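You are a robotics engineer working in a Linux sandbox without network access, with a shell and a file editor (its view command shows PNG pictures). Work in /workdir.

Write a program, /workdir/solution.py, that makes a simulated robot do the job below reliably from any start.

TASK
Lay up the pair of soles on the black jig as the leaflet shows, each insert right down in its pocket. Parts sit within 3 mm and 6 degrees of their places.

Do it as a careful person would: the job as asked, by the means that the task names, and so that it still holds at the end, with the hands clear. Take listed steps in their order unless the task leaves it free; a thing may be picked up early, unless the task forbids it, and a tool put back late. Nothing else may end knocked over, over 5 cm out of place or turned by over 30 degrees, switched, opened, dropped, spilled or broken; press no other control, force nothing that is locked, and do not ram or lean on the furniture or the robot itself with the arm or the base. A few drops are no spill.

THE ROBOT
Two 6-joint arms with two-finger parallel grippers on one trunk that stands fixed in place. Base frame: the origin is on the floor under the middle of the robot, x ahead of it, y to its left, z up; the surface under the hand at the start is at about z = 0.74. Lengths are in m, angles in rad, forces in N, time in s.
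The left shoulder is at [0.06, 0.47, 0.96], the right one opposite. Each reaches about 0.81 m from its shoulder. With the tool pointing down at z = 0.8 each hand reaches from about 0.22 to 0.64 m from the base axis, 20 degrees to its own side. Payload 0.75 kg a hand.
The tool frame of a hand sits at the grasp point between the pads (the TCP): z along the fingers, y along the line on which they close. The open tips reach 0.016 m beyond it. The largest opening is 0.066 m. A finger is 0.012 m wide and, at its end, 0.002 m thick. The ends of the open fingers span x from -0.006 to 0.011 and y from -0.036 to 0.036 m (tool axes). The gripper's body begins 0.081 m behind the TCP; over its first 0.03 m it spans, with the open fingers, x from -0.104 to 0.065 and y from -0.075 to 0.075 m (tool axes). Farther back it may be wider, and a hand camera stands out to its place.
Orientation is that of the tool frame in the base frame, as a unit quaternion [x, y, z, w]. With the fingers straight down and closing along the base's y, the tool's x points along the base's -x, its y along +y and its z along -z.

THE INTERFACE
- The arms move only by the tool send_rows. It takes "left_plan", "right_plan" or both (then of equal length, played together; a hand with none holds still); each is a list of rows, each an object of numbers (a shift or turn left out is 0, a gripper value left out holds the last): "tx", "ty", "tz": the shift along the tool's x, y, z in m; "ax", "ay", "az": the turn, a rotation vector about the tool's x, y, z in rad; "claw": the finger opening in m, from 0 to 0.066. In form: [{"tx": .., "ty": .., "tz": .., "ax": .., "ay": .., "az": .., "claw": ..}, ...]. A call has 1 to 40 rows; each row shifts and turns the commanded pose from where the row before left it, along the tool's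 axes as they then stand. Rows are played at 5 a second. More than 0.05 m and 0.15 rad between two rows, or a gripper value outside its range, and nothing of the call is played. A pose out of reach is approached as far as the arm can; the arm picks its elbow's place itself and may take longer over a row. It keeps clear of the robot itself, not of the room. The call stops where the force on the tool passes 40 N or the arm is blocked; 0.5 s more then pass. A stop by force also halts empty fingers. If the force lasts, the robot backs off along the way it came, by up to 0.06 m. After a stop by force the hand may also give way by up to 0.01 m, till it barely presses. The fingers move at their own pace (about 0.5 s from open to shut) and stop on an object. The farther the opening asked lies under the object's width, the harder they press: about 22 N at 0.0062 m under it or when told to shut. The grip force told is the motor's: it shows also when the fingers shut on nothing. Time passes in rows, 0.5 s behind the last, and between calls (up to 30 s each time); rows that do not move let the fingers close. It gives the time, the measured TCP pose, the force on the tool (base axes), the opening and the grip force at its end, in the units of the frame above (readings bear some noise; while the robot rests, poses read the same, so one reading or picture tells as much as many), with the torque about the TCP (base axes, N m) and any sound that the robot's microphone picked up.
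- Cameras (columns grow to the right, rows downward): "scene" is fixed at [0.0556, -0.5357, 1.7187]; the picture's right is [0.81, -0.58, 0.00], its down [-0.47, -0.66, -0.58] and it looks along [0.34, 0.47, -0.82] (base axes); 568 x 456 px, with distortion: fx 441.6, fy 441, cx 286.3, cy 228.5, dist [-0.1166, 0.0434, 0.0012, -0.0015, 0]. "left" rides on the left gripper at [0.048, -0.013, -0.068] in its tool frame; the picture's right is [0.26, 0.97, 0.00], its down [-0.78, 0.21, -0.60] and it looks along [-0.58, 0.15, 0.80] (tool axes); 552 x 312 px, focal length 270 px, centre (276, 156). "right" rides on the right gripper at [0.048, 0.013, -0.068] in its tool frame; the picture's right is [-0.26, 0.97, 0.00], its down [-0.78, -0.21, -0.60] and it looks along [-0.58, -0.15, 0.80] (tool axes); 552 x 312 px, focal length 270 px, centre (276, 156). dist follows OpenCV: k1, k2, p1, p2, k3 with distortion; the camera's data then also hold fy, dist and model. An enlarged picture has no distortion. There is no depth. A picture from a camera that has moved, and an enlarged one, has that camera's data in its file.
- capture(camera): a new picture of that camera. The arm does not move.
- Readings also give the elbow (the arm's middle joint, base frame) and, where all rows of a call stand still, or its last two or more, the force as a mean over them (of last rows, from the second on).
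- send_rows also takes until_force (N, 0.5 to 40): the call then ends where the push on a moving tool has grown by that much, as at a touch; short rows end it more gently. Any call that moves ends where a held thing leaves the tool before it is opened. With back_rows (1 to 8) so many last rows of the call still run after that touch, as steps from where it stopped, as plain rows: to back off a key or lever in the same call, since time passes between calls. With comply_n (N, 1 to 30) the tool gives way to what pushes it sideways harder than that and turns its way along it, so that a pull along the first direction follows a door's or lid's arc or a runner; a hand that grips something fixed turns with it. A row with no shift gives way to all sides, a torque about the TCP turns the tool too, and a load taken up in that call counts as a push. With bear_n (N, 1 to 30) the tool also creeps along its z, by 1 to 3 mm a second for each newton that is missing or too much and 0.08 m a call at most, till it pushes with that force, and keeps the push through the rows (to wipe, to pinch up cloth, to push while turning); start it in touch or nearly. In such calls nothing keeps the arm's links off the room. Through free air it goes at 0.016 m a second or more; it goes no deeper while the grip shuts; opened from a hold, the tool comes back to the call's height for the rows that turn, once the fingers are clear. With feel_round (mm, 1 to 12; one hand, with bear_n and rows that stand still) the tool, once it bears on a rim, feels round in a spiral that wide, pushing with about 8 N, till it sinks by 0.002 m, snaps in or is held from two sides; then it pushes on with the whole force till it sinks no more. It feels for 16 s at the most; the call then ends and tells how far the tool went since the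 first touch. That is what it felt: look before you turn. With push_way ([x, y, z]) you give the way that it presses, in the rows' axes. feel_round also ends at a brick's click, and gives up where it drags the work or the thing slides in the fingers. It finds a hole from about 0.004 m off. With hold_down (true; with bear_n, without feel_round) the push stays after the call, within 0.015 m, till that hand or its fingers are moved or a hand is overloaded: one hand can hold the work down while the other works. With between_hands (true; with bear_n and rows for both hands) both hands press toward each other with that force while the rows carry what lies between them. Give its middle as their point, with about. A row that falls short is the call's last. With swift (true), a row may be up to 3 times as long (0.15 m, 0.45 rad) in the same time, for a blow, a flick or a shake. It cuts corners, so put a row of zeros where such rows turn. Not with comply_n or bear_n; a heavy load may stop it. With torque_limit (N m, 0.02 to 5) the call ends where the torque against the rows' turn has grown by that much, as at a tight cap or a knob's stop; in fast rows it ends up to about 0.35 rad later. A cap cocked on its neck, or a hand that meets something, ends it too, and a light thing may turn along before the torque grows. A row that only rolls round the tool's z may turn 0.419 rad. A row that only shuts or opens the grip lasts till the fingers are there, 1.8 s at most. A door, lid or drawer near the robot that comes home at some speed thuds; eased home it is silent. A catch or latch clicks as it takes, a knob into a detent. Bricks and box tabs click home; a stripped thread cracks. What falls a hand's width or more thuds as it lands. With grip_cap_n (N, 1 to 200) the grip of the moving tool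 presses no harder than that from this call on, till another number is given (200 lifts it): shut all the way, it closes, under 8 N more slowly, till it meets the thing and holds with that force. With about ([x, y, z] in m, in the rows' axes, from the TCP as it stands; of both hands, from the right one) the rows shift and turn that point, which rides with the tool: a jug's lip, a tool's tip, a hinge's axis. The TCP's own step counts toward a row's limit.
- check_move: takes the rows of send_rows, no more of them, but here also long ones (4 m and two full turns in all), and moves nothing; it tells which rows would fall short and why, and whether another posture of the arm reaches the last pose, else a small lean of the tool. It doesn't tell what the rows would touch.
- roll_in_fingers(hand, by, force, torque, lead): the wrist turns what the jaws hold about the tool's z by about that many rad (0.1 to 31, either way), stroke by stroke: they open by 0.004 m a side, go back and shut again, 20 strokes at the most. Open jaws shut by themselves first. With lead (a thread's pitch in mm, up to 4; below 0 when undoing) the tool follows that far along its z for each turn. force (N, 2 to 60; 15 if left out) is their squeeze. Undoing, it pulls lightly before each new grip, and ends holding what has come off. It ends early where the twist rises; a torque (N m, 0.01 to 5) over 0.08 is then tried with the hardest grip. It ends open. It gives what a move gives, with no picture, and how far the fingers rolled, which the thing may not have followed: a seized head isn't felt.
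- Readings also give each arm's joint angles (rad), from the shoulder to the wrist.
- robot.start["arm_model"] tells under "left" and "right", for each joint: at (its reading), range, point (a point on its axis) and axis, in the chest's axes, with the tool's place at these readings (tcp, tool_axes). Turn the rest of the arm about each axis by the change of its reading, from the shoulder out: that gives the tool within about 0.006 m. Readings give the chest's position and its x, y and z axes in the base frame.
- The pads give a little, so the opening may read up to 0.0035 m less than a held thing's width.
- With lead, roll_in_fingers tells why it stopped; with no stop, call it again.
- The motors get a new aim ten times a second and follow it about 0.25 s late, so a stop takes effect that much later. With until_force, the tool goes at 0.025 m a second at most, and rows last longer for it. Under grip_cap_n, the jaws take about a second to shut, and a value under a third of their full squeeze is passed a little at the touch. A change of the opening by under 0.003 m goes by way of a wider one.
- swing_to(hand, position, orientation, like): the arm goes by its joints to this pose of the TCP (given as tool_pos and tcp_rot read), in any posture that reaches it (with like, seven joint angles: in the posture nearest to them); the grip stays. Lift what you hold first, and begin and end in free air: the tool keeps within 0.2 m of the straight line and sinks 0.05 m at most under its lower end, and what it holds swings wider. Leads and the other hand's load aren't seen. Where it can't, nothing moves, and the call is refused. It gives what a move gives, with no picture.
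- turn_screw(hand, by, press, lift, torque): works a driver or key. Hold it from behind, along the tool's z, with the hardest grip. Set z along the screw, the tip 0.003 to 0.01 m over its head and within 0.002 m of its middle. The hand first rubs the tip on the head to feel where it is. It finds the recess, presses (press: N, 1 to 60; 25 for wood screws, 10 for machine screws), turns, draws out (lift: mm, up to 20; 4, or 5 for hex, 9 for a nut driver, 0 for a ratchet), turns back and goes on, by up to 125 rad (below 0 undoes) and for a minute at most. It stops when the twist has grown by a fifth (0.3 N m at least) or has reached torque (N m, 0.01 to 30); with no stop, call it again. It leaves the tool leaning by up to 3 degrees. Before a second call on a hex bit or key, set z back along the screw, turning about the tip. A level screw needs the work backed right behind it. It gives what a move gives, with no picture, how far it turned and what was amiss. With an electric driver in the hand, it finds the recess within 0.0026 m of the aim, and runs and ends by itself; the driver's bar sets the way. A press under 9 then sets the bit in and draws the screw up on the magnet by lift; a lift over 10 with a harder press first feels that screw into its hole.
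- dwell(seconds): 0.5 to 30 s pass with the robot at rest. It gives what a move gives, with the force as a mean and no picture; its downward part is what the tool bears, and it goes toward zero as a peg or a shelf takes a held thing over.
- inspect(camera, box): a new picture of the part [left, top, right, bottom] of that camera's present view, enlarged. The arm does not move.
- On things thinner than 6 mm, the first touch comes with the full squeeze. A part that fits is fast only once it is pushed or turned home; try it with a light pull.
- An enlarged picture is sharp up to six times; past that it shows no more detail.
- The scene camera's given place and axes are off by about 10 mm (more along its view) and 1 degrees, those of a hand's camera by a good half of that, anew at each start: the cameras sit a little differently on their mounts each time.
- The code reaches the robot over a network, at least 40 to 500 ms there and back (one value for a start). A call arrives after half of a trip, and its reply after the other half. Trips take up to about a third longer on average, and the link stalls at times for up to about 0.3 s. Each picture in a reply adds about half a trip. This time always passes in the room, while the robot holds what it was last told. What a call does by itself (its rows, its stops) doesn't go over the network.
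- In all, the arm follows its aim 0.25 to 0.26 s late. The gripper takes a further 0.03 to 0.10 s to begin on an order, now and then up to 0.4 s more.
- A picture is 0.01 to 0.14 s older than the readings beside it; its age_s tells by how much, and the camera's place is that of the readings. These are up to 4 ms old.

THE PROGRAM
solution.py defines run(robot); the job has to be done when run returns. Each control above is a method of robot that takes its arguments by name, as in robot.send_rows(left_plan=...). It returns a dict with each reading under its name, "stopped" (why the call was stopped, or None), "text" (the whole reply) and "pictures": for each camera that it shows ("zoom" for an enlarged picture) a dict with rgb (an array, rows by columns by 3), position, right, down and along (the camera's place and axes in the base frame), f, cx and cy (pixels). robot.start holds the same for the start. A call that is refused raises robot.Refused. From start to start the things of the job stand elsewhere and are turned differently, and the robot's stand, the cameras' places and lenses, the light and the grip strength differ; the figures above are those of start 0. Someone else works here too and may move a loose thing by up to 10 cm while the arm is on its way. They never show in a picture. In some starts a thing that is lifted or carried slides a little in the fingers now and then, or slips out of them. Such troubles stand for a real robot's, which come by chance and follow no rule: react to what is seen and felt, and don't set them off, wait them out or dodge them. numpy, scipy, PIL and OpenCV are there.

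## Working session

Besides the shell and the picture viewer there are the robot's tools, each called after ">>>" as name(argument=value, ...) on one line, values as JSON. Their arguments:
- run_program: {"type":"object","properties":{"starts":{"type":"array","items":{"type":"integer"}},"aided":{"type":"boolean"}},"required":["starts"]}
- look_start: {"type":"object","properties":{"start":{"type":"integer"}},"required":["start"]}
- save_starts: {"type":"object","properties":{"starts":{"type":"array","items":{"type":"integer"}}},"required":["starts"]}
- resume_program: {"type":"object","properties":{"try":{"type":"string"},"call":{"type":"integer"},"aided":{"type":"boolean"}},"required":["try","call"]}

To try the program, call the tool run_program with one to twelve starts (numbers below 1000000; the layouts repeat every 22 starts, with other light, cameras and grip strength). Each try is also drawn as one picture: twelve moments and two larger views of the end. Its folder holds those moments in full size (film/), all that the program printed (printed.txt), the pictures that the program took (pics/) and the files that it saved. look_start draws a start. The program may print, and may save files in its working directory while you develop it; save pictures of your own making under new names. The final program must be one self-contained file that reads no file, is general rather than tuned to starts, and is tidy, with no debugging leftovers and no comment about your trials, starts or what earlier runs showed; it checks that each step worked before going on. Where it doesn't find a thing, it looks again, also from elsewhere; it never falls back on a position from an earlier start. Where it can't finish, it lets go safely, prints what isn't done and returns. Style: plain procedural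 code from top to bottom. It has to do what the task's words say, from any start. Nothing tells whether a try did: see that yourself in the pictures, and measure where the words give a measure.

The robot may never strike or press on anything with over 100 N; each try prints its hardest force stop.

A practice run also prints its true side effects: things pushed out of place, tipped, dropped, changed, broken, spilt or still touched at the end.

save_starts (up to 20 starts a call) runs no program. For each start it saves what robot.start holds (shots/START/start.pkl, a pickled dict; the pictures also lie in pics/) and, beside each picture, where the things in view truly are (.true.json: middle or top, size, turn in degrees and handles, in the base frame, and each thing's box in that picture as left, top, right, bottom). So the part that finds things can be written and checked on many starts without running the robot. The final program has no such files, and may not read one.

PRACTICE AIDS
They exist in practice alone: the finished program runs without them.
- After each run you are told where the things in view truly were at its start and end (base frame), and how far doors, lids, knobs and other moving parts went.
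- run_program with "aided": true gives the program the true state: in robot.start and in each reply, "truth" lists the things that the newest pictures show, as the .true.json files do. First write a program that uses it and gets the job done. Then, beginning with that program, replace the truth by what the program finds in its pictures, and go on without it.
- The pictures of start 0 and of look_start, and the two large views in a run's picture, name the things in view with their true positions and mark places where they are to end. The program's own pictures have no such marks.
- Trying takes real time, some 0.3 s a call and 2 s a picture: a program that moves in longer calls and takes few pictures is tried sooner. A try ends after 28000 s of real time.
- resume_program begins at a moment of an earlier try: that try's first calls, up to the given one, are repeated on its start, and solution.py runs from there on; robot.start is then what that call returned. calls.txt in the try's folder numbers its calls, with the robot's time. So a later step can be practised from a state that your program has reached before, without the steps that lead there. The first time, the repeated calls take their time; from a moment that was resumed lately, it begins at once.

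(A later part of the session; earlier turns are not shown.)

```bash
cd /workdir && cat src/a_shapes.py src/b_arm.py
```

```text
"""Lay up a pair of soles on the jig: outsoles, midsoles, cushions, shanks, pads.

The hand cameras find the jig and the parts by their edges. The jig's printed outlines
calibrate the arms. Poses are 4 x 4 matrices; lengths are in m, angles in rad.
"""
import itertools

import cv2
import numpy as np
from scipy import interpolate, ndimage, optimize, spatial
from scipy.spatial.transform import Rotation

MM = 0.001
TABLE = 0.74
OPEN = 0.066
HANDS = ("left", "right")


# ---------------------------------------------------------------- poses

def pose(position=(0, 0, 0), turn=(0, 0, 0)):
    matrix = np.eye(4)
    matrix[:3, :3] = Rotation.from_rotvec(turn).as_matrix()
    matrix[:3, 3] = position
    return matrix


def spin(axis, angle):
    """Poses that turn about the x, y or z axis (0, 1, 2), for one angle or many."""
    matrix = np.tile(np.eye(4), np.shape(angle) + (1, 1))
    i, j = (axis + 1) % 3, (axis + 2) % 3
    matrix[..., i, i] = matrix[..., j, j] = np.cos(angle)
    matrix[..., j, i] = np.sin(angle)
    matrix[..., i, j] = -np.sin(angle)
    return matrix


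def inverse(matrix):
    return np.linalg.inv(matrix)


def apply(matrix, points):
    return points @ np.swapaxes(matrix[..., :3, :3], -1, -2) + matrix[..., None, :3, 3]


def between(first, second):
    """Shift and turn that lead from one pose to another, in the axes of the first."""
    step = inverse(first) @ second
    turn = Rotation.from_matrix(step[..., :3, :3]).as_rotvec()
    return np.concatenate([step[..., :3, 3], turn], axis=-1)


def raised(matrix, height):
    return pose((0, 0, height)) @ matrix


def yaw_of(matrix):
    return np.arctan2(matrix[1, 0], matrix[0, 0])


def flat(matrix, height):
    """The same place and heading, lying level at this height."""
    return pose((*matrix[:2, 3], height), (0, 0, yaw_of(matrix)))


def wrapped(angle):
    return (angle + np.pi) % (2 * np.pi) - np.pi


def length(vectors):
    return np.linalg.norm(vectors, axis=-1)


# ---------------------------------------------------------------- the shapes of the things
# Each thing has its origin in the middle of its underside. Soles point along x.

RIGHT_MIDSOLE = MM * np.array([
    (-110.8, -1.8), (-108.9, -12.2), (-103.4, -21.2), (-94.9, -27.6), (-84.8, -30.6),
    (-74.2, -31.1), (-63.5, -31.3), (-52.9, -31.6), (-42.3, -31.9), (-31.7, -32.3),
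    (-21.1, -33.0), (-10.5, -34.2), (0.0, -35.4), (10.6, -36.5), (21.2, -37.1), (31.8, -37.7),
    (42.5, -38.0), (53.1, -37.5), (63.4, -35.2), (73.4, -31.5), (83.0, -26.9), (91.9, -21.2),
    (100.0, -14.2), (106.4, -5.8), (109.9, 4.2), (107.4, 14.4), (100.1, 22.1), (91.0, 27.5),
    (81.1, 31.3), (70.8, 34.0), (60.3, 35.7), (49.7, 36.4), (39.2, 35.7), (29.1, 32.2),
    (19.3, 28.2), (9.2, 24.9), (-1.0, 21.8), (-11.2, 18.9), (-21.6, 17.0), (-32.3, 16.8),
    (-42.8, 18.4), (-53.0, 21.1), (-63.3, 23.9), (-73.7, 26.0), (-84.3, 26.3), (-94.6, 23.7),
    (-103.1, 17.5), (-108.8, 8.6)])
RIM_PROFILE = MM * np.array([
    (-115, -70, -50, -30, -10, 20, 50, 80, 100, 115),
    (16.6, 16.3, 15.5, 13.7, 12.3, 11.1, 10.6, 10.9, 12.3, 15.2)])
RIGHT_PINS = MM * np.array([
    (111, -12), (111, 21), (53.5, -47.5), (53.5, 45),
    (-88, -40.5), (-88, 34.5), (-115.5, -22.5), (-115.5, 17)])
JIG_SIZE = MM * np.array((269.6, 249.8, 12))
NEST_SPACING, PIN_HEIGHT, OUTSOLE_FLOOR = 120 * MM, 10 * MM, 3.9 * MM
FEET = {"right": 1, "left": -1}
# Length, width, corner radius and height of each insert; its pocket's middle and floor.
INSERTS = {"cushion": MM * np.array((34, 34, 17, 12)),
           "shank": MM * np.array((60, 16, 6.3, 6)),
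           "pad": MM * np.array((36, 46, 12.3, 9))}
POCKETS = {"cushion": MM * np.array((-80.2, -2.4, 11)),
           "shank": MM * np.array((-18.5, -8.1, 13.5)),
           "pad": MM * np.array((50.1, -0.9, 7.5))}
# Weights on red, green and blue that come out higher on a thing than next to it.
BRIGHT, DARK = (0.3, 0.2, 0.5), (-0.4, -0.4, -0.2)
BLUE, GREEN, ORANGE = (-0.5, 0, 0.5), (-0.5, 0.7, -0.2), (0.5, 0, -0.5)


def normals(outline):
    along = np.roll(outline, -1, axis=0) - np.roll(outline, 1, axis=0)
    return along[:, ::-1] * (1, -1) / length(along)[:, None]


def sole_outline(foot, margin):
    """The outline of a midsole, counterclockwise and grown by a margin."""
    points = np.vstack([RIGHT_MIDSOLE, RIGHT_MIDSOLE[:1]]) * (1, FEET[foot])
    curve = interpolate.CubicSpline(np.linspace(0, 1, len(points)), points, bc_type="periodic")
    outline = curve(np.arange(120) / 120)[::FEET[foot]]
    return outline + margin * normals(outline)


def rounded_outline(long, wide, radius, margin=0, count=48):
    angle = np.linspace(0, 2 * np.pi, 400) + 1e-6
    way = np.c_[np.cos(angle), np.sin(angle)]
    points = np.sign(way) * (long / 2 - radius, wide / 2 - radius) + (radius + margin) * way
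    arc = np.r_[0, np.cumsum(length(np.diff(points, axis=0)))]
    return interpolate.interp1d(arc, points, axis=0)(np.arange(count) * arc[-1] / count)


def midsole_top(x):
    return 17.6 * MM - 0.0481 * x


def rim_top(x):
    return np.interp(x, *RIM_PROFILE)


def ring(outline, top, colour, bottom=None, hole=False, line=False):
    """Edge points. With a bottom it is a wall's silhouette, with line a printed line."""
    ones = np.ones(len(outline))
    return {"top": np.c_[outline, top * ones],
            "bottom": np.c_[outline, (top if bottom is None else bottom) * ones],
            "along": np.cross((0, 0, -1 if hole else 1), np.c_[normals(outline), 0 * ones]),
            "colour": np.outer(ones, colour), "line": line * ones > 0}


def shape(outline, height, rings, turns=1, blur=1.2):
    """A thing that looks the same in so many headings, with edges true to so many pixels."""
    edges = {key: np.concatenate([each[key] for each in rings]) for key in rings[0]}
    rim = np.c_[outline, height * np.ones(len(outline))]
    fine = interpolate.interp1d(range(len(rim) + 1), np.vstack([rim, rim[:1]]), axis=0)(
        np.arange(0, len(rim), 1 / 8))
    surface = np.linspace(fine * (1, 0, 1), fine, int(np.abs(rim[:, 1]).max() / MM))
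    return dict(edges, outline=outline, height=rim[:, 2], surface=surface.reshape(-1, 3),
                turns=turns, blur=blur)


def outsole_shape(foot):
    outer, inner = sole_outline(foot, 3.6 * MM), sole_outline(foot, 0.45 * MM)
    top = rim_top(outer[:, 0])
    thing = shape(outer, top + 1.5 * MM, [ring(outer, top + 0.4 * MM, BLUE),
                                          ring(inner, top - 0.4 * MM, BLUE, hole=True)])
    hollow = spatial.KDTree(outer).query(thing["surface"][:, :2])[0] > 5 * MM
    thing["surface"][hollow, 2] = OUTSOLE_FLOOR
    return thing


def pocket_rim(kind, foot, colour, hole):
    rim = rounded_outline(*INSERTS[kind][:3], margin=0.47 * MM)
    rim = rim + POCKETS[kind][:2] * (1, FEET[foot])
    return ring(rim, midsole_top(rim[:, 0]), colour, hole=hole)


def midsole_shape(foot, pockets=tuple(POCKETS)):
    outline = sole_outline(foot, 0)
    top = midsole_top(outline[:, 0])
    rims = [pocket_rim(kind, foot, BRIGHT, hole=True) for kind in pockets]
    return shape(outline, top, [ring(outline, top - 0.8 * MM, BRIGHT)] + rims)


def insert_shape(kind, colour, bevel=False):
    """An insert by the outer edge of the bevel round its top, or by the inner one."""
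    *size, height = INSERTS[kind]
    margin, below = (-1 * MM, 0) if bevel else (-0.2 * MM, 1 * MM)
    edge = ring(rounded_outline(*size, margin=margin), height - below, colour)
    return shape(rounded_outline(*size), height, [edge], 24 if kind == "cushion" else 2, blur=1.8)


def jig_shape():
    board = rounded_outline(*JIG_SIZE[:2], 4 * MM, count=80) - (0.4 * MM, 0)
    rings = [ring(sole_outline(foot, 2.4 * MM) - (0, side * NEST_SPACING / 2), JIG_SIZE[2],
                  BRIGHT, line=True) for foot, side in FEET.items()]
    rings.append(ring(board, JIG_SIZE[2] - 1.7 * MM, DARK, bottom=1.7 * MM))
    return shape(board, JIG_SIZE[2], rings)


def fingertips_shape():
    """Three edges of each open fingertip, in the tool frame."""
    ends = MM * np.array([((8.82, 3.59, 12.86), (11.98, 9.3, -1.58)),
                          ((1, 0, 15.75), (7, 0, 15.75)),
                          ((-9.51, 2.21, -7.35), (-2.63, 0.33, 12.29))]) + (0, OPEN / 2, 0)
    ends = np.concatenate([ends[:, ::-1], ends * (1, -1, 1)])
    points = np.concatenate([np.linspace(*pair, 8) for pair in ends])
    return {"top": points, "bottom": points, "along": np.repeat(np.diff(ends, axis=1)[:, 0], 8, 0),
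            "colour": np.tile(DARK, (48, 1)), "line": np.zeros(48, bool), "blur": 1.2}


SHAPES = {"jig": jig_shape(),
          "left outsole": outsole_shape("left"), "right outsole": outsole_shape("right"),
          "left midsole": midsole_shape("left"), "right midsole": midsole_shape("right"),
          "cushion": insert_shape("cushion", GREEN),
          "shank": insert_shape("shank", DARK),
          "pad": insert_shape("pad", ORANGE)}
SHANK_ON_DARK = insert_shape("shank", BRIGHT, bevel=True)
SHANK_WITH_WALLS = shape(SHAPES["shank"]["outline"], INSERTS["shank"][3], [
    ring(SHAPES["shank"]["outline"], INSERTS["shank"][3] - 1 * MM, DARK, bottom=1 * MM)])


# ---------------------------------------------------------------- the arms
# Joints: waist, shoulder, elbow, forearm roll, wrist pitch, wrist roll; all are zero with
# the arm stretched out ahead. "joints" are the angles as the robot reads them.

UPPER_ARM, FOREARM, WRIST = 0.3059, 0.3, 0.1997
LOWEST = np.array((-2.2, -2.6, 0.42, -2.4, 0.22, -3.02))
HIGHEST = np.array((2.2, -0.18, 2.6, 2.4, 2.12, 3.02))
WRIST_TO_TOOL = pose((WRIST, 0, 0)) @ spin(1, np.pi / 2)
# An arm's errors: joint offsets, sag under gravity, joint gains, and shifts and turns of the
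# camera on the hand and of the arm against the bench.
OFFSET, SAG, GAIN, MOUNT, STAND = (slice(i, i + 6) for i in range(0, 30, 6))
ERROR_SPREAD = np.repeat((0.04, 0.002, 0.008, 0.006, 0.008, 0.012, 0.012, 1e-4),
                         (6, 6, 6, 3, 3, 3, 2, 1))
BENCH_MIDDLE = pose((0.5, 0, TABLE))

arms = {}
world = {}


def links(hand, joints):
    """The frames of the six joints and of the tool."""
    frame, frames = pose(arms[hand]["shoulder"]), []
    for i, (axis, reach) in enumerate(zip((2, 1, 1, 0, 1, 0), (0, 0, UPPER_ARM, 0, FOREARM, 0))):
        frame = frame @ pose((reach, 0, 0)) @ spin(axis, joints[..., i])
        frames.append(frame)
    return frames + [frame @ WRIST_TO_TOOL]


def joint_angles(hand, tool, least_bend=0):
    """Inverse kinematics. Out of reach, the elbow comes out at its least bend."""
    wrist = tool[..., :3, 3] - WRIST * tool[..., :3, 2] - arms[hand]["shoulder"]
    waist = np.arctan2(wrist[..., 1], wrist[..., 0])
    cosine = (length(wrist) ** 2 - UPPER_ARM ** 2 - FOREARM ** 2) / (2 * UPPER_ARM * FOREARM)
    elbow = np.arccos(np.clip(cosine, -1, np.cos(least_bend)))
    shoulder = -np.arctan2(wrist[..., 2], length(wrist[..., :2])) - np.arctan2(
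        FOREARM * np.sin(elbow), UPPER_ARM + FOREARM * np.cos(elbow))
    rest = spin(1, -shoulder - elbow) @ spin(2, -waist) @ tool @ inverse(WRIST_TO_TOOL)
    return np.stack([waist, shoulder, elbow, np.arctan2(rest[..., 1, 0], -rest[..., 2, 0]),
                     np.arccos(np.clip(rest[..., 0, 0], -1, 1)),
                     np.arctan2(rest[..., 0, 1], rest[..., 0, 2])], axis=-1)


def joint_errors(hand, joints, errors):
    """How far the joints truly stand from their readings."""
    frames = links(hand, joints)
    weights = ((1, 8, (0.21, 0, 0, 1)), (3, 7, (0.19, 0, 0, 1)), (6, 9, (-0.015, 0, -0.1, 1)))
    torque = np.zeros(np.shape(joints))
    for i, axis in enumerate((2, 1, 1, 0, 1, 0)):
        for link, weight, middle in weights:
            if link >= i:
                lever = (frames[link] @ middle - frames[i][..., 3])[..., :3]
                torque[..., i] += np.sum(
                    frames[i][..., :3, axis] * np.cross(lever, (0, 0, -weight)), axis=-1)
    usual = (-1.6 * arms[hand]["shoulder"][1], -0.7, 0.9, 0, 1.1, 0)
    return errors[OFFSET] + errors[SAG] * torque + errors[GAIN] * (joints - usual)


def stand(errors):
    return BENCH_MIDDLE @ pose(errors[STAND][:3], errors[STAND][3:]) @ inverse(BENCH_MIDDLE)


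def hand_pose(hand, joints, errors):
    return stand(errors) @ links(hand, joints + joint_errors(hand, joints, errors))[-1]


def tool_pose(hand, joints=None):
    """Where the tool truly is."""
    arm = arms[hand]
    return hand_pose(hand, arm["joints"] if joints is None else joints, arm["errors"]) @ arm["tips"]


def camera_pose(hand, joints, errors):
    mount = arms[hand]["mount"] @ pose(errors[MOUNT][:3], errors[MOUNT][3:])
    return hand_pose(hand, joints, errors) @ mount


def joints_for(hand, tool, exact=True):
    """The readings at which the tool truly has this pose."""
    errors = arms[hand]["errors"]
    true = joint_angles(hand, inverse(stand(errors)) @ tool @ inverse(arms[hand]["tips"]), 0.25)
    joints = true - errors[OFFSET]
    for _ in range(2 * exact):
        joints = true - joint_errors(hand, joints, errors)
    return wrapped(joints)


def allowed(joints, margin=0):
    return np.all((joints > LOWEST + margin) & (joints < HIGHEST - margin), axis=-1)


def pointing(heading, lean, camera_ahead):
    """Fingers that point down and lean toward a heading, closing across it."""
    return spin(2, heading) @ spin(1, np.pi - lean) @ spin(2, np.pi * camera_ahead)


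def frame_of(axes, position):
    matrix = pose(position)
    matrix[:3, :3] = Rotation.from_matrix(np.transpose(axes)).as_matrix()
    return matrix


def given_camera(shot):
    return frame_of([shot["right"], shot["down"], shot["along"]], shot["position"])


def set_up_arms(start):
    chest = np.round(start["chest position"], 3)
    for hand in HANDS:
        model = start["arm_model"][hand]
        tool = frame_of(model["tool_axes"], chest + model["tcp"])
        arms[hand] = {"shoulder": chest + model["point"][1], "errors": np.zeros(30),
                      "mount": inverse(tool) @ given_camera(start["pictures"][hand]),
                      "width": start[hand + "_width"], "load": None, "tips": np.eye(4)}
        arms[hand]["joints"] = arms[hand]["aim"] = joint_angles(hand, tool)


def send(hand, rows):
    """Play rows and note where the hand has got to. Tells whether they all ran."""
    arm = arms[hand]
    reply = world["robot"].send_rows(**{hand + "_plan": rows})
    tool = pose(reply[hand + "_tool_pos"], Rotation.from_quat(reply[hand + "_tcp_rot"]).as_rotvec())
    arm["joints"], arm["width"] = joint_angles(hand, tool), reply[hand + "_width"]
    ran = not reply["stopped"] and "short" not in reply["text"]
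    if not ran:
        arm["aim"] = arm["joints"]
    return ran


def move(hand, legs, claw=None):
    """Follow legs of (joint waypoints, share of full speed), then rest for a moment."""
    arm = arms[hand]
    aims = [arm["aim"]]
    for waypoints, pace in legs:
        path = np.concatenate([np.linspace(a, b, 12)
                               for a, b in zip([aims[-1], *waypoints], waypoints)])
        tools = links(hand, path)[-1]
        steps = between(tools[:-1], tools[1:])
        rows = np.max([length(steps[:, :3]) / 0.044, length(steps[:, 3:]) / 0.135,
                       np.abs(np.diff(path, axis=0)).max(axis=1) / 0.2], axis=0)
        clock = np.r_[0, np.cumsum(rows / pace + 1e-9)]
        stops = np.linspace(0, clock[-1], int(np.ceil(clock[-1])) + 1)[1:]
        aims.extend(interpolate.interp1d(clock, path, axis=0)(stops))
    aims.extend([aims[-1]] * 2)
    tools = links(hand, np.array(aims))[-1]
    rows = [dict(zip(("tx", "ty", "tz", "ax", "ay", "az"), step.tolist()))
            for step in between(tools[:-1], tools[1:])]
    if claw is not None:
        rows[0]["claw"] = float(claw)
    arm["aim"] = aims[-1]
    return all(send(hand, rows[i:i + 40]) for i in range(0, len(rows), 40))
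```

```bash
cd /workdir && cat src/f_plan.py
```

```text
# ---------------------------------------------------------------- getting about

CRUISE = TABLE + 0.07
FINGERTIP = np.array((0.002, 0, 0.0155))
# Outer corners of the hand camera and of the gripper's body, in the tool frame.
HOUSING = MM * np.array([(x, y, z) for x, half, z in (
    (67, 30, -55), (30, 75, -81), (-30, 75, -81), (-70, 25, -90), (-100, 25, -94), (-110, 25, -115))
    for y in (-half, 0, half)])


def hand_points(width):
    corners = finger_corners(width)
    tips = [corners[:, 0] + share * (corners[:, 1] - corners[:, 0])
            for share in (0, 0.07, 0.15, 0.27, 0.45, 0.7, 1)]
    return np.vstack([np.reshape(tips, (-1, 3)), corners[:, 2:].reshape(-1, 3), HOUSING])


def body_points(hand):
    """Points of the hand and of what it holds."""
    points, load = hand_points(OPEN), arms[hand]["load"]
    if load is None:
        return points
    outline = SHAPES[load["name"]]["outline"][::4]
    return np.vstack([points, apply(inverse(load["grip"]), np.c_[outline, np.zeros(len(outline))])])


def nearest_joints(hand, tool, near):
    """Allowed joints that come closest to a pose without a full turn of the wrist."""
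    slack = np.array((0.08, 0.08, 0.3, 0.08, 0.08, 0.08))
    return np.clip(near + wrapped(joints_for(hand, tool) - near), LOWEST - slack, HIGHEST + slack)


def slopes(hand, joints):
    """How the tool shifts and turns with each joint."""
    frames = links(hand, joints)
    axes = np.stack([frames[i][..., :3, axis] for i, axis in enumerate((2, 1, 1, 0, 1, 0))], -1)
    levers = np.stack([(frames[-1] - frame)[..., :3, 3] for frame in frames[:-1]], -1)
    return np.cross(axes, levers, axis=-2), axes


def route(hand, start, goal):
    """Joint waypoints above all that lies about, clear of the leaflet, with a load kept level."""
    share = np.linspace(0, 1, 17)[:, None]
    path = straight = start + share * (goal - start)
    first, last = tool_pose(hand, np.array([start, goal]))
    places = first[:3, 3] + share * (last - first)[:3, 3]
    body, load = body_points(hand), arms[hand]["load"]
    back = np.maximum(np.maximum(apply(first, body)[:, 0].max() - 0.15 * share[:, 0], BACK),
                      apply(last, body)[:, 0].max() - 0.15 * (1 - share[:, 0]))
    for turn in range(14):
        tools = tool_pose(hand, path)
        points = apply(tools, body)
        if turn > 2:
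            floor = np.where(points[..., 0] < FRONT + 0.02, PLATFORM + 0.035, CRUISE)
            places[:, 2] += 0.7 * np.maximum(floor - points[..., 2], 0).max(axis=1)
            places[:, 0] -= 0.7 * np.maximum(points[..., 0].max(axis=1) - back, 0)
        shifts, turns = slopes(hand, path)
        rows, misses = [shifts / 0.01, np.tile(np.eye(6) / 0.4, (len(path), 1, 1))], [
            (places - tools[:, :3, 3]) / 0.01, (straight - path) / 0.4]
        if load:
            up = tools[:, :3, :3] @ load["grip"][2, :3]
            rows.append(turns[:, :2] / 0.15)
            misses.append(np.cross(up, (0, 0, 1))[:, :2] / 0.15)
        step = np.linalg.pinv(np.hstack(rows)) @ np.hstack(misses)[..., None]
        bend = path - straight + np.clip(0.7 * step[..., 0], -0.2, 0.2)
        bend[[0, -1]] = 0
        bend[:, 3:] = ndimage.gaussian_filter1d(bend[:, 3:], 0.8, axis=0, mode="nearest")
        path = np.clip(straight + bend, np.minimum(LOWEST, straight), np.maximum(HIGHEST, straight))
    return [*path[1:-1], goal]


def column(hand, joints):
    """Joint waypoints from a posture straight up to the height for travel."""
    tool = tool_pose(hand, joints)
    climb = CRUISE - apply(tool, body_points(hand))[:, 2].min()
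    return [nearest_joints(hand, raised(tool, height), joints)
            for height in np.linspace(0, max(climb, 0), 4)]


def travel(hand, tool, claw=None):
    """Go up, over and down to a pose. Tells whether the hand got there."""
    arm, goal = arms[hand], joints_for(hand, tool)
    if not allowed(goal, -0.08):
        note("not allowed", hand, goal)
        return False
    up, down = column(hand, arm["aim"]), column(hand, goal)[::-1]
    legs = [(up, 0.5), (route(hand, up[-1], down[0]), 0.8 if arm["load"] else 1), (down, 0.4)]
    return move(hand, legs, claw=claw)


def glide(hand, shift, turn=(0, 0, 0), pace=0.2):
    """Shift and turn the tool's aim a little, in the bench's axes."""
    aim = tool_pose(hand, arms[hand]["aim"])
    aim = pose(aim[:3, 3] + shift, turn) @ pose(-aim[:3, 3]) @ aim
    return move(hand, [([nearest_joints(hand, aim, arms[hand]["aim"])], pace)])


def way_to(hand, tool):
    return tool[:3, 3] - tool_pose(hand)[:3, 3]


def on_slope(hand, tool, height):
    """A pose on a slanting way down to another, along which every joint turns one way only.

    Friction then holds the joints back by the same amount all along."""
    joints = joints_for(hand, tool)
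    out, side, up = spin(2, joints[0])[:3, :3].T
    rolls = [joints_for(hand, pose(5 * MM * way) @ tool)[3] - joints[3] for way in (up, side)]
    slant = 0.36 * np.sin(joints[2] / 2) * out + np.copysign(0.3, np.prod(rolls)) * side
    return pose(height * up + max(height - 5.5 * MM, 0) * slant) @ tool


def poise(hand, tool):
    """Go to the upper part of the slope down to a pose."""
    first, second = (nearest_joints(hand, on_slope(hand, tool, height), arms[hand]["aim"])
                     for height in (0.055, 0.026))
    return move(hand, [([first], 0.5), ([second], 0.2)])


def home_in(hand, tool):
    """Come down the slope to just over a pose, making up for the lag on the way."""
    turn = Rotation.from_matrix(tool[:3, :3] @ tool_pose(hand)[:3, :3].T).as_rotvec()
    for step, goal in enumerate(MM * np.array((14, 7, 2, 2, 2))):
        height = -way_to(hand, tool)[2]
        if step > 2 and height < 4.5 * MM:
            break
        goal = max(goal, height / 2 - 2 * MM)
        if not glide(hand, way_to(hand, on_slope(hand, tool, goal)), turn * (step == 0)):
            return False
    return True


def rise(hand, height):
    """Lift the hand; the shoulder goes first, since friction holds it back the longest."""
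    ahead = np.array((0, -0.012, 0, 0, 0, 0))
    path = [nearest_joints(hand, raised(tool_pose(hand), up), arms[hand]["joints"]) + ahead
            for up in (4 * MM, height / 2, height)]
    return move(hand, [(path[:1], 0.2), (path[1:], 0.4)])


# ---------------------------------------------------------------- choosing grips

# The leans of the fingers, and the angles at which they may be set on a shank, with their costs.
LEANS = {-0.15: 0.8, 0.1: 0.25, 0.3: 0.05, 0.42: 0, 0.52: 0.03, 0.61: 0.3, 0.7: 0.65, 0.77: 4}
SKEWS = {0: 0, -0.35: 7, 0.35: 7, -0.7: 8, 0.7: 8, -1: 10, 1: 10}
# How high above a part's underside the fingertips take it.
TIP_HEIGHT = {"outsole": 4 * MM, "midsole": 10 * MM, "cushion": 5.5 * MM,
              "shank": 2.3 * MM, "pad": 4 * MM}


def grips_of(name):
    """All grips on a part: the hand, the tool's pose in the part's frame, the width, a cost,
    and a further cost of setting the part into its place with that grip."""
    kind = kind_of(name)
    if kind == "cushion":
        pinches = [((0, 0), 0, 0, 0)]
    elif kind == "shank":
        pinches = [((x * MM, 0), 0, abs(x) / 10, 4 * (abs(x) > 15))
                   for x in (0, -7, 7, -15, 15, -20, 20)]
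    elif kind == "pad":
        pinches = [((0, 0), np.radians(angle), cost, 8 * cost) for angle, cost in (
            (0, 0), (90, 0), (28, 0.6), (152, 0.6), (45, 1), (135, 1), (60, 1.2), (120, 1.2))]
    else:
        side = FEET[name.split()[0]]
        waist = (-31.8 * MM, -7.8 * MM * side)
        pinches = [(waist, turn - 0.037 * side, 0, 0) for turn in (0, np.pi)]
    grips = []
    for (middle, heading, cost, slack), lean, hand in itertools.product(pinches, LEANS, HANDS):
        tool = pointing(heading, lean, True)
        tips = apply(pose((*middle, TIP_HEIGHT[kind]), (0, 0, heading)),
                     MM * np.array([(7 * lean - 2, 0, 3.5 * abs(lean))]))[0]
        tool[:3, 3] = tips - tool[:3, :3] @ FINGERTIP
        outline = (SHAPES[name]["outline"] - middle) @ spin(2, heading)[:2, :2]
        width = np.ptp(outline[np.abs(outline[:, 0]) < 5 * MM, 1])
        grips.append({"hand": hand, "tool": tool, "hold": (hand, middle, heading), "width": width,
                      "opening": min(width + 10 * MM, OPEN), "swing": np.eye(4),
                      "cost": cost + LEANS[lean], "slack": slack})
    return grips


def askew(grip, skew):
    """A grip on a shank that is set on at an angle; the shank swings into line as it shuts."""
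    hand, middle, heading = grip["hold"]
    swing = pose((*middle, 0)) @ spin(2, skew) @ inverse(pose((*middle, 0)))
    span = (grip["width"] + 12 * MM * abs(np.sin(skew))) / np.cos(skew)
    if abs(middle[0]) + span / 2 * abs(np.sin(skew)) < 23 * MM:
        return dict(grip, tool=swing @ grip["tool"], hold=(hand, middle, heading + skew),
                    opening=min(span + 10 * MM, OPEN), swing=swing)


def alike(name, places):
    """All the poses in which a part looks as it does in these."""
    turns = SHAPES[name]["turns"]
    return places[..., None, :, :] @ spin(2, np.arange(turns) * 2 * np.pi / turns)


def grip_costs(grip, places, heights):
    """How awkward a grip is on a part in these poses; infinite where it can't be had."""
    hand, tools = grip["hand"], places.reshape(-1, 4, 4) @ grip["tool"]
    joints = joints_for(hand, np.array([tools, raised(tools, 0.07)]), exact=False)
    room = np.minimum(joints - LOWEST, HIGHEST - joints).min(axis=0)
    costs = np.sum(np.maximum(1 - room / (0.1, 0.1, 0.3, 0.2, 0.3, 0.15), 0) ** 2, axis=1) * 3
    costs[room.min(axis=1) < 0] = np.inf
    if heights is not None:
        possible = np.isfinite(costs)
        points = apply(tools[possible], hand_points(grip["opening"]))
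        margins = np.where(np.arange(points.shape[1]) < 56, 0.5 * MM, 6 * MM)
        overlap = (heights[cells(points)] + margins - points[..., 2]).max(axis=1, initial=0)
        costs[possible] += np.minimum(overlap, 0.012) / MM * 1.5
    return costs.reshape(places.shape[:-2])


def free_spots(name, heights, jig_too):
    """Poses in which a part can be laid down clear of everything."""
    thing, small = SHAPES[name], name in INSERTS
    yaws = np.arange(0, 2 * np.pi / thing["turns"] - 0.01, np.pi / 12)
    outline = thing["outline"][::2]
    margin = 18 * MM if small else 7 * MM
    grown = outline + margin * normals(outline)
    grown = np.c_[grown, np.zeros(len(grown))]
    points = np.vstack([grown * share for share in (1, 0.8, 0.6, 0.4, 0.15)])
    spots = []
    for level, box, step in [(TABLE, (0.29, 0.63, -0.5, 0.45), 0.02 if small else 0.03)] + [
            (JIG_TOP, jig_box(), 0.02 if small else 0.01)] * jig_too:
        bearing = np.abs(heights - level) < MM
        clear = ndimage.binary_erosion(heights < level + MM, iterations=2)
        for x, y in itertools.product(np.arange(*box[:2], step), np.arange(*box[2:], step)):
            if bearing[cells(np.array((x, y)))]:
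                places = pose((x, y, level)) @ spin(2, yaws)
                under = cells(apply(places, points))
                borne = bearing[under].mean(axis=1) > 0.85
                spots.extend(places[borne & clear[under].all(axis=1)])
    return np.reshape(spots, (-1, 4, 4))


def way_to_take(part, grip, heights):
    """The easiest way to get a grip on a part: its cost, the grip as set on, the part's pose."""
    starts, ways = alike(part["name"], part["pose"]), []
    for skew in SKEWS if part["name"] == "shank" else (0,):
        first = askew(grip, skew) if skew else grip
        if first:
            costs = grip_costs(first, starts, heights) + SKEWS[skew]
            for failed, start in part["failed"]:
                if failed["hold"] == first["hold"]:
                    same = length(between(start, starts)[:, 3:]) < 0.5
                    costs += same * (1 + np.allclose(failed["tool"], first["tool"]))
            ways.append((costs.min(), first, starts[costs.argmin()]))
    return min(ways, key=lambda way: way[0])


def obstacles(part):
    return np.maximum(relief(part), world["clutter"])


def plan(part, target, clearing=False):
    """The next carry toward a target: grip, where it takes the part and where it leaves it.

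    Where no grip serves at both ends, the part is laid down on the way and taken anew."""
    name, grips, heights = part["name"], grips_of(part["name"]), obstacles(part)
    wider, ends = ndimage.maximum_filter(heights, 3), alike(name, target)
    ways = [way_to_take(part, grip, wider) for grip in grips]
    taking = np.array([way[0] for way in ways])
    leaving = np.array([grip_costs(grip, ends, None) + grip["cost"] for grip in grips])
    leaving += [[grip["slack"]] for grip in grips]
    to_go = leaving.min(axis=1)
    totals = taking + to_go + (np.inf if clearing else 0)
    best = totals.argmin()
    end = ends[leaving[best].argmin()], True
    if totals[best] > 4:
        places = free_spots(name, heights, jig_too=not clearing)
        spots = alike(name, places)
        at_spots = np.array([grip_costs(grip, spots, wider) + grip["cost"] / 2 for grip in grips])
        there = at_spots.min(axis=2)
        detour = 4 + 3 * (length(places[:, :2, 3] - part["pose"][:2, 3])
                          + length(places[:, :2, 3] - target[:2, 3]))
        for _ in range(2):
            onward = (there + to_go[:, None]).min(axis=0)
            by_spot = there + np.minimum(onward, 20 if clearing else np.inf) + detour
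            to_go = np.minimum(to_go, by_spot.min(axis=1, initial=np.inf))
        by_spot += taking[:, None]
        if by_spot.min(initial=np.inf) < totals[best]:
            best, spot = np.unravel_index(by_spot.argmin(), by_spot.shape)
            totals[best], end = by_spot.min(), (spots[spot, at_spots[best, spot].argmin()], False)
    note("plan", name, grips[best]["hand"], f"cost {totals[best]:.1f} take {taking[best]:.1f} hold {ways[best][1]['hold'][1][0]*1000:.0f} {ways[best][1]['hold'][2]:.2f} lean {np.arccos(-grips[best]['tool'][2, 2]):.2f}", end[1], end[0][:3, 3], round(yaw_of(end[0]), 2))
    if np.isfinite(totals[best]):
        return *ways[best][1:], *end
```

```bash
cd /workdir && cat src/g_handle.py
```

```text
# ---------------------------------------------------------------- looking at parts

def look_at(name, expected, pictures):
    """Where a part lies, seen from close by, or None."""
    spread = leeway(name, 0.02, 0.008, 0.15, 0.3)
    fits = [locate(name, expected, spread, pictures)]
    tilt = inverse(flat(expected, expected[2, 3])) @ expected
    for picture in pictures if name in INSERTS else ():
        near = [nearest_alike(name, place, expected) @ tilt
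                for _, place in insert_candidates(name, picture, expected[2, 3])
                if gap(place, expected) < 0.03]
        fits += [locate(name, place, spread, pictures, (10, 6, 4, 2.5, 2)) for place in near[:1]]
    note("  look", name, len(pictures), [(round(fit["fit"], 2), round(fit["seen"], 2), coloured_like(name, fit["pose"], pictures)) for fit in fits])
    fits = [fit for fit in fits if fit["fit"] > 0.55 and fit["seen"] > 0.25 * len(pictures)
            and coloured_like(name, fit["pose"], pictures)]
    return max(fits, key=lambda fit: fit["fit"])["pose"] if fits else None


def use(hand):
    """Get the other hand out of the way."""
    if world.get("busy", hand) != hand:
        park(world["busy"])
    world["busy"] = hand


def views_of(point, hand, distance, spread):
    """Pictures of a place from either side of it."""
    use(hand)
    pictures, way = [], point[:2] - arms[hand]["shoulder"][:2]
    turns = np.array([pointing(np.arctan2(way[1], way[0]) + turn, lean, True)
                      for turn in (0, -0.3, 0.3) for lean in (0.45, 0.55, 0.3, 0.7, 0.1)])
    for side in (-spread, spread):
        tools = pose((*(side * way[::-1] * (-1, 1) / length(way)), 0)) @ viewpoint(
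            hand, point, distance, turns)
        tools = tools[allowed(joints_for(hand, tools), 0.05)]
        if len(tools) and travel(hand, tools[0], OPEN):
            pictures.append(photo(hand))
    return pictures


def nearer_hand(point):
    return HANDS[int(point[1] < 0)]


def propped(part, place):
    """Whether a part in this pose is a shank that doesn't lie flat on its floor."""
    return part["name"] == "shank" and (
        tilt_of(place) > 0.08 or place[2, 3] > floor_under(part, place) + 2.5 * MM)


def gauge_roll(part):
    """Measure how a propped shank leans sideways, in slanting views from either side."""
    place, hand = part["pose"], nearer_hand(part["pose"][:3, 3])
    use(hand)
    world["tag"] = "gauge"
    turns = np.array([pointing(heading, lean, ahead) for heading in np.arange(12) * np.pi / 6
                      for lean in (0.1, 0.3) for ahead in (0, 1)])
    tools, pictures = viewpoint(hand, place[:3, 3], 0.17, turns), []
    empty = {"hand": hand, "tool": np.eye(4), "opening": OPEN}
    costs = grip_costs(empty, tools, obstacles(None) + 0.02)
    across = (inverse(flat(place, TABLE)) @ tools @ arms[hand]["mount"])[:, 1, 3]
    for side in (-1, 1):
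        if travel(hand, tools[np.argmin(costs - side * across / 0.02)], OPEN):
            pictures.append(photo(hand))
    spread = np.array((0.005, 0.005, 0.004, 0.3, 0.15, 0.1, 0.3 * MM))
    fits = [track(thing, place @ spin(0, roll), spread, pictures, (10, 6, 4, 3, 2))
            for thing in (SHANK_WITH_WALLS, SHANK_ON_DARK) for roll in (0, -0.3, 0.3) if pictures]
    note("  gauge", [(round(fit["fit"], 2), np.round(between(flat(place, TABLE), fit["pose"]) * 1000).tolist()) for fit in fits], truth_of(part))
    part["pose"] = max(fits + [{"fit": 0.5, "pose": place}], key=lambda fit: fit["fit"])["pose"]


def find(part):
    """Look for a part round where it was last, and then all over the bench."""
    world["tag"] = "find"
    if part["last seen"] is not None:
        x, y = np.clip(part["last seen"][:2], (0.3, -0.5), (0.64, 0.45))
        pictures = views_of(np.array((x, y, TABLE)), nearer_hand((x, y)), 0.3, 0.05)
        if pictures:
            box = max(x - 0.16, WORK_AREA[0]), x + 0.16, y - 0.2, y + 0.2
            part["pose"] = likeliest(part, pictures, box)
    for shift, least in ((0.03, 0.25), (-0.03, 0.15)):
        if part["pose"] is None:
            pictures = []
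            for hand in HANDS:
                use(hand)
                pictures += survey(hand, shift)
            part["pose"] = likeliest(part, pictures, WORK_AREA, least)
    return part["pose"] is not None


def lose(part, point):
    part.update({"pose": None, "last seen": point, "failed": []})


# ---------------------------------------------------------------- taking and laying parts

# How far over its seat a part's underside first meets the pins or the rim of its recess.
ENTRY = {"outsole": 10 * MM, "midsole": 13 * MM, "cushion": 11.2 * MM,
         "shank": 6.4 * MM, "pad": 8.6 * MM}
# How high the pins' foot or the rim lies over the seat where the fingers come down.
LEDGE = {"outsole": 0, "midsole": 10.6 * MM, "cushion": 10.6 * MM,
         "shank": 5.2 * MM, "pad": 7.9 * MM}
SETTLED = np.array((0.001, 0.001, FIXED, FIXED, FIXED, 0.005, FIXED))
PROUD = 1.4 * MM
# The cost of a grip beyond which the fingers would come down on something else.
HEMMED_IN = 13
DOWN = np.array((0, 0, -1))


def aside(hand, tool, distance, height):
    """A pose higher up and shifted across the fingers, toward the hand's shoulder."""
    across = tool[:2, 1] / length(tool[:2, 1])
    side = np.sign(across @ (arms[hand]["shoulder"] - tool[:3, 3])[:2])
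    return pose((*(distance * side * across), height)) @ tool


def tips_height(tool, width):
    return apply(tool, finger_corners(width)[:, 0])[..., 2].min()


def holds(hand):
    return abs(arms[hand]["width"] - arms[hand]["load"]["width"] + 1.5 * MM) < 5 * MM


def held_pose(hand, joints=None):
    return tool_pose(hand, joints) @ inverse(arms[hand]["load"]["grip"])


def let_go(hand, height=0.03):
    """Open the fingers and draw the hand up. Off a midsole they must clear its outsole too."""
    arm = arms[hand]
    sole = arm["load"] and arm["load"]["name"] not in INSERTS
    send(hand, [{"claw": OPEN if sole else min(arm["width"] + 7 * MM, OPEN)}, {"tx": 0.0}])
    arm["load"] = None
    rise(hand, height)


def dropped(part, hand):
    """Whether the part has left the fingers; it is then lost."""
    if holds(hand):
        return False
    note("  DROPPED", arms[hand]["width"])
    lose(part, held_pose(hand)[:3, 3])
    let_go(hand)
    return True


def lower(hand, tool, entry):
    """Come down to a pose, the last part of the way straight."""
    if home_in(hand, raised(tool, entry)):
        for _ in range(3):
            if way_to(hand, tool)[2] < -0.8 * MM:
                glide(hand, DOWN * -way_to(hand, tool)[2])


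def straddle(hand, tool, entry):
    """Bring the open fingers down round a part, anew if they come out beside their place."""
    aim = tool
    for tolerance in MM * np.array((2, 3, 4.5)):
        lower(hand, aim, entry)
        miss = way_to(hand, tool)
        note("  down", -miss * 1000)
        if miss[2] > -2 * MM and length(miss[:2]) < tolerance:
            return True
        rise(hand, 0.03)
        if miss[2] <= -2 * MM:
            break
        aim = pose((*(0.7 * miss[:2]), 0)) @ aim
        poise(hand, raised(aim, entry))
    note("  blocked", miss * 1000)
    return False


def take(part, grip, place):
    """Look at a part, grip it and lift it. Tells whether the hand holds it."""
    name, hand, arm = part["name"], grip["hand"], arms[grip["hand"]]
    use(hand)
    part["failed"].append((grip, place))
    if not travel(hand, aside(hand, place @ grip["tool"], 0.04, 0.085), OPEN):
        return False
    world["tag"] = "take far"
    pictures = [photo(hand)]
    seen = look_at(name, place, pictures)
    if seen is not None:
        entry = SHAPES[name]["height"].mean() - TIP_HEIGHT[kind_of(name)] + 1 * MM
        poise(hand, raised(pose((*(seen - place)[:2, 3], 0)) @ place @ grip["tool"], entry))
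        world["tag"] = "take near"
        pictures.append(photo(hand))
        seen = look_at(name, seen, pictures)
    if seen is None:
        part["ghosts"].append(place)
        lose(part, place[:3, 3])
        return False
    note("    seen", between(place, seen) * 1000, f"z {seen[2,3]:.4f}")
    part["pose"] = seen = flat(seen, seen[2, 3]) if tilt_of(seen) < 0.06 else seen
    moved = between(place, seen)
    if (length(moved[:3]) > 0.012 or length(moved[3:]) > 0.15
            or propped(part, seen) > propped(part, place)):
        note("  moved", moved * 1000)
        part["failed"].pop()
        return False

    tool, heights = seen @ grip["tool"], relief(part)
    if grip_costs(grip, seen, heights) > HEMMED_IN:
        note("  hemmed in", grip_costs(grip, seen, heights))
        return False
    tips = apply(tool, finger_corners(grip["opening"])[:, 0]).reshape(-1, 3)
    tool = raised(tool, np.clip(np.max(heights[cells(tips)] - tips[:, 2]), 0, entry - 2 * MM))
    send(hand, [{"claw": float(grip["opening"])}])
    if not straddle(hand, tool, entry):
        return False
    send(hand, [{"claw": 0.0}, {"tx": 0.0}])
    arm["load"] = {"name": name, "width": grip["width"],
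                   "grip": inverse(seen @ grip["swing"]) @ tool_pose(hand)}
    note("  gripped", -way_to(hand, tool) * 1000, f"width {arm['width']*1000:.1f} of {grip['width']*1000:.1f}")
    if holds(hand):
        rise(hand, 0.03)
    if not holds(hand):
        note("  NOT HELD", arm["width"])
        let_go(hand)
        return False
    part["failed"] = []
    return True


def weigh_grip(hand):
    """Take a picture and measure in it how the part sits in the fingers."""
    picture, load = photo(hand), arms[hand]["load"]
    expected = held_pose(hand)
    fit = locate(load["name"], expected, leeway(load["name"], 0.005, 0.001, 0.06, 0.1), [picture])
    note("  held", f"fit {fit['fit']:.2f} seen {fit['seen']:.2f}", between(expected, fit["pose"]) * 1000)
    if fit["fit"] > 0.5:
        load["grip"] = inverse(fit["pose"]) @ tool_pose(hand)
    return dict(picture, covers=[(SHAPES[load["name"]], held_pose(hand))])


def lay_down(part, hand, spot):
    """Carry the part to a free spot and leave it there. Tells whether it got there."""
    load = arms[hand]["load"]
    travel(hand, raised(spot, 0.045) @ load["grip"])
    if dropped(part, hand):
        return False
    world["tag"] = "lay"
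    weigh_grip(hand)
    if poise(hand, raised(spot, 2 * MM) @ load["grip"]):
        home_in(hand, raised(spot, 2 * MM) @ load["grip"])
    for _ in range(2):
        height = held_pose(hand)[2, 3] - spot[2, 3]
        if height > 1 * MM and holds(hand):
            glide(hand, DOWN * (min(height, 6 * MM) + 1 * MM))
    if dropped(part, hand):
        return False
    note("  laid", between(spot, held_pose(hand)) * 1000)
    part["pose"] = flat(held_pose(hand), spot[2, 3])
    let_go(hand)
    return True


def put_away(part, hand):
    """Lay a held part on a free spot of the table or, for want of one, where it came from."""
    heights = obstacles(part)
    spots = np.array([*free_spots(part["name"], heights, jig_too=False), part["pose"]])
    spots = alike(part["name"], spots).reshape(-1, 4, 4)
    grip = {"hand": hand, "tool": arms[hand]["load"]["grip"], "opening": OPEN}
    costs = grip_costs(grip, spots, heights) + [3 * gap(spot, held_pose(hand))
                                                + 20 * on_jig(spot) for spot in spots]
    lay_down(part, hand, spots[costs.argmin()])


def base_of(name, foot):
    """What a part is laid on."""
    below = {"outsole": "jig", "midsole": "outsole"}.get(kind_of(name), "midsole")
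    return world["board"] if below == "jig" else world["laid"][below, foot]


def seat_of(name, foot):
    """Where a part belongs."""
    side = FEET[foot]
    if name in INSERTS:
        offset = POCKETS[name] * (1, side, 1)
    elif kind_of(name) == "midsole":
        offset = (0, 0, OUTSOLE_FLOOR)
    else:
        offset = (0, -side * NEST_SPACING / 2, JIG_SIZE[2])
    return base_of(name, foot)["pose"] @ pose(offset)


def sight_base(name, foot, pictures):
    """Measure where the thing under a part's seat is. Tells whether to go on relying on it."""
    base = base_of(name, foot)
    thing = SHAPES[base["name"]]
    if name in INSERTS:
        thing = midsole_shape(foot, [kind for kind in POCKETS if (kind, foot) not in world["laid"]])
    fit = track(thing, base["pose"], SETTLED, pictures, (8, 5, 3, 2))
    note("  seat", f"fit {fit['fit']:.2f} seen {fit['seen']:.2f}", between(base["pose"], fit["pose"]) * 1000)
    if fit["fit"] > 0.65:
        base["pose"] = fit["pose"]
    elif fit["seen"] > 0.1 and base["checks left"] > 0:
        base["astray"] = True
    return not base["astray"]


def nearest_alike(name, place, near):
    """Of the poses in which a part looks as it does in this one, the nearest to another."""
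    if name == "cushion":
        return place @ spin(2, yaw_of(inverse(place) @ near))
    options = alike(name, place)
    return options[length(between(near, options)[:, 3:]).argmin()]


def insert(part, hand, foot, seat):
    """Carry the part over its seat, line it up by sight, lower it in and let go.

    Tells whether it was let go there. If the seat is not as it should be, it is put away."""
    name, kind, load = part["name"], kind_of(part["name"]), arms[hand]["load"]
    world["tag"] = "insert"
    travel(hand, aside(hand, seat @ load["grip"], 0.04 if name in INSERTS else 0.08, 0.07))
    if dropped(part, hand):
        return False
    pictures = [weigh_grip(hand)]
    for tolerance in MM * np.array((0.7, 0.8, 0.9, 1.1, 1.4, np.inf)):
        poise(hand, raised(seat, ENTRY[kind]) @ load["grip"])
        if dropped(part, hand):
            return False
        pictures = [pictures[0], weigh_grip(hand)]
        if not sight_base(name, foot, pictures):
            put_away(part, hand)
            return False
        seat = nearest_alike(name, seat_of(name, foot), seat)
        home_in(hand, raised(seat, ENTRY[kind]) @ load["grip"])
        note("  over", between(seat, held_pose(hand)) * 1000)
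        if length(between(seat, held_pose(hand))[:2]) < tolerance:
            break
        rise(hand, 0.02)
    depth = max(LEDGE[kind] - tips_height(load["grip"], arms[hand]["width"]), 0)
    if holds(hand):
        glide(hand, DOWN * (held_pose(hand)[2, 3] - seat[2, 3] - depth + 1.5 * MM), pace=0.1)
        note("  in", between(seat, held_pose(hand)) * 1000, f"depth {depth*1000:.1f}")
    if dropped(part, hand):
        return False
    part["pose"] = nearest_alike(name, seat_of(name, foot), seat)
    let_go(hand)
    return True


# ---------------------------------------------------------------- seating parts

def pressing_point(name, foot):
    """Where on a part's top the fingertips press it down."""
    if name in INSERTS:
        return np.array((0, 0, INSERTS[name][3]))
    if kind_of(name) == "outsole":
        return np.array((-0.032, -0.008 * FEET[foot], OUTSOLE_FLOOR))
    return np.array((-0.032, 0.008 * FEET[foot], midsole_top(-0.032)))


def fingertips_at(tool, point):
    """A tool pose, shifted so that the lowest edge of the shut fingertips is at a point."""
    tips = apply(tool, finger_corners(0)[:, 0]).reshape(-1, 3)
    return pose(point - tips[tips[:, 2] < tips[:, 2].min() + 1.5 * MM].mean(axis=0)) @ tool


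def reach_for(point, way=None):
    """An easy hand and tool pose for a point, if possible with the fingers closing along a way."""
    places, grips = alike("cushion", pose(point)), grips_of("cushion")
    costs = np.array([grip_costs(grip, places, None) + grip["cost"]
                      + 2 * (grip["hand"] != world["busy"]) for grip in grips])
    rolls = [joints_for(grip["hand"], places @ grip["tool"], exact=False)[:, 5]
             - arms[grip["hand"]]["joints"][5] for grip in grips]
    costs += 0.1 * np.abs(rolls)
    if way is not None:
        costs += 15 * (1 - np.abs(places[:, :3, 1] @ way))
    best, heading = np.unravel_index(costs.argmin(), costs.shape)
    use(grips[best]["hand"])
    return grips[best]["hand"], fingertips_at(places[heading] @ grips[best]["tool"], point)


def press(hand, tool):
    """Press down with the shut fingertips. Tells how high over this pose they came to rest."""
    travel(hand, on_slope(hand, tool, 0.055), claw=0)
    poise(hand, tool)
    for height in (0.014, 0.007):
        glide(hand, way_to(hand, on_slope(hand, tool, height)))
    glide(hand, way_to(hand, raised(tool, -0.005)), pace=0.1)
    if way_to(hand, tool)[2] < -0.8 * MM:
        glide(hand, DOWN * 0.004, pace=0.1)
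    note("  pressed", -way_to(hand, tool) * 1000, world["reply"][hand + "_ft_force"])
    height = -way_to(hand, tool)[2]
    rise(hand, 0.03)
    return height


def nudge(point, way):
    """Push along a way, just past a point, with one finger: by closing the hand a little."""
    hand, tool = reach_for(point + 0.022 * way, way)
    closing = tool[:3, 1] * np.sign(tool[:3, 1] @ way)
    tool = fingertips_at(tool, point + 0.0225 * closing)
    travel(hand, on_slope(hand, tool, 0.06), claw=OPEN)
    poise(hand, raised(tool, 6 * MM))
    lower(hand, tool, 6 * MM)
    note("  nudge", hand, way, closing, -way_to(hand, tool) * 1000)
    send(hand, [{"claw": width} for width in (0.06, 0.054, 0.048, 0.044, 0.04, 0.04, 0.04)])
    note("  nudged", arms[hand]["width"], -way_to(hand, tool) * 1000)
    let_go(hand)


def overhang(name, foot, pictures):
    """How far an insert stands out over each point of its pocket's rim; not a number if unseen."""
    rim, layers = pocket_rim(name, foot, SHAPES[name]["colour"][0], hole=False), []
    outward = np.cross(rim["along"], (0, 0, 1))
    for picture in pictures:
        sight_base(name, foot, [picture])
        in_camera = inverse(camera_of(picture)) @ base_of(name, foot)["pose"]
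        points, pixels, across, _, found = match_edges(
            rim, in_camera, picture, clear_view(picture), 16)
        here, beyond = (project(picture, apply(in_camera, points + k * outward)) for k in (0, MM))
        out, per_mm = (np.sum((each - here) * across, axis=1) for each in (pixels, beyond))
        layers.append(np.ma.masked_array(MM * out / per_mm, ~found))
    return np.ma.mean(np.ma.stack(layers), axis=0).filled(np.nan)


def press_and_look(name, foot):
    """Press on a part in its place. Returns how proud it felt, and two pictures of it."""
    hand, tool = reach_for(apply(seat_of(name, foot), pressing_point(name, foot)[None])[0])
    proud, pictures = press(hand, tool), []
    world["tag"] = "check"
    for side in (0.03, -0.03):
        goal = aside(hand, tool, side, 0.05 if name in INSERTS else 0.11)
        move(hand, [([nearest_joints(hand, goal, arms[hand]["aim"])], 0.6)], claw=OPEN)
        pictures.append(photo(hand))
    return proud, pictures


def seat_sole(part, foot):
    """Press a sole home. Tells whether it lies flat in its place."""
    name = part["name"]
    _, pictures = press_and_look(name, foot)
    seat, rim = seat_of(name, foot), np.c_[SHAPES[name]["outline"], SHAPES[name]["height"]]
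    part["pose"] = look_at(name, seat, pictures)
    if part["pose"] is None:
        lose(part, seat[:3, 3])
        return False
    off = apply(part["pose"], rim) - apply(seat, rim)
    note("  CHECK", name, f"side {length(off[:, :2]).max()*1000:.1f} up {off[:, 2].max()*1000:.1f} mean {off[:, 2].mean()*1000:.1f} proud {_*1000:.1f}", truth_of(part))
    if length(off[:, :2]).max() > 6 * MM or off[:, 2].max() > 4 * MM:
        return False
    part["pose"] = track(SHAPES[name], seat, 2 * SETTLED, pictures, (8, 5, 3, 2))["pose"]
    return True


def seat_insert(part, foot):
    """Press an insert home; where it rides on the rim, push it off that.

    Tells whether it is right down in its pocket."""
    name = part["name"]
    rim = pocket_rim(name, foot, BRIGHT, hole=False)
    for attempt in range(7):
        proud, pictures = press_and_look(name, foot)
        out = overhang(name, foot, pictures)
        near = np.mean(np.isfinite(out)) > 0.6
        out = ndimage.median_filter(np.nan_to_num(out, nan=-MM), 5, mode="wrap")
        note("  CHECK", name, foot, f"near {near} out {out.max()*1000:.1f} at {SHAPES[name]['outline'][out.argmax()]*1000} mean {out.mean()*1000:.1f} proud {proud*1000:.1f}", truth_of(part))
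        empty = proud < -2 * PROUD or not coloured_like(name, seat_of(name, foot), pictures)
        if base_of(name, foot)["astray"] or empty or not near or out.max() > 7 * MM:
            break
        if proud < PROUD * (1 + attempt / 8) and out.max() < 1 * MM:
            return True
        base, worst = base_of(name, foot)["pose"], out.argmax()
        nudge(apply(base, rim["top"])[worst] - DOWN * INSERTS[name][3] / 2,
              base[:3, :3] @ np.cross((0, 0, 1), rim["along"][worst]))
    part["pose"] = look_at(name, part["pose"], pictures)
    if part["pose"] is None:
        lose(part, seat_of(name, foot)[:3, 3])
    return False
```

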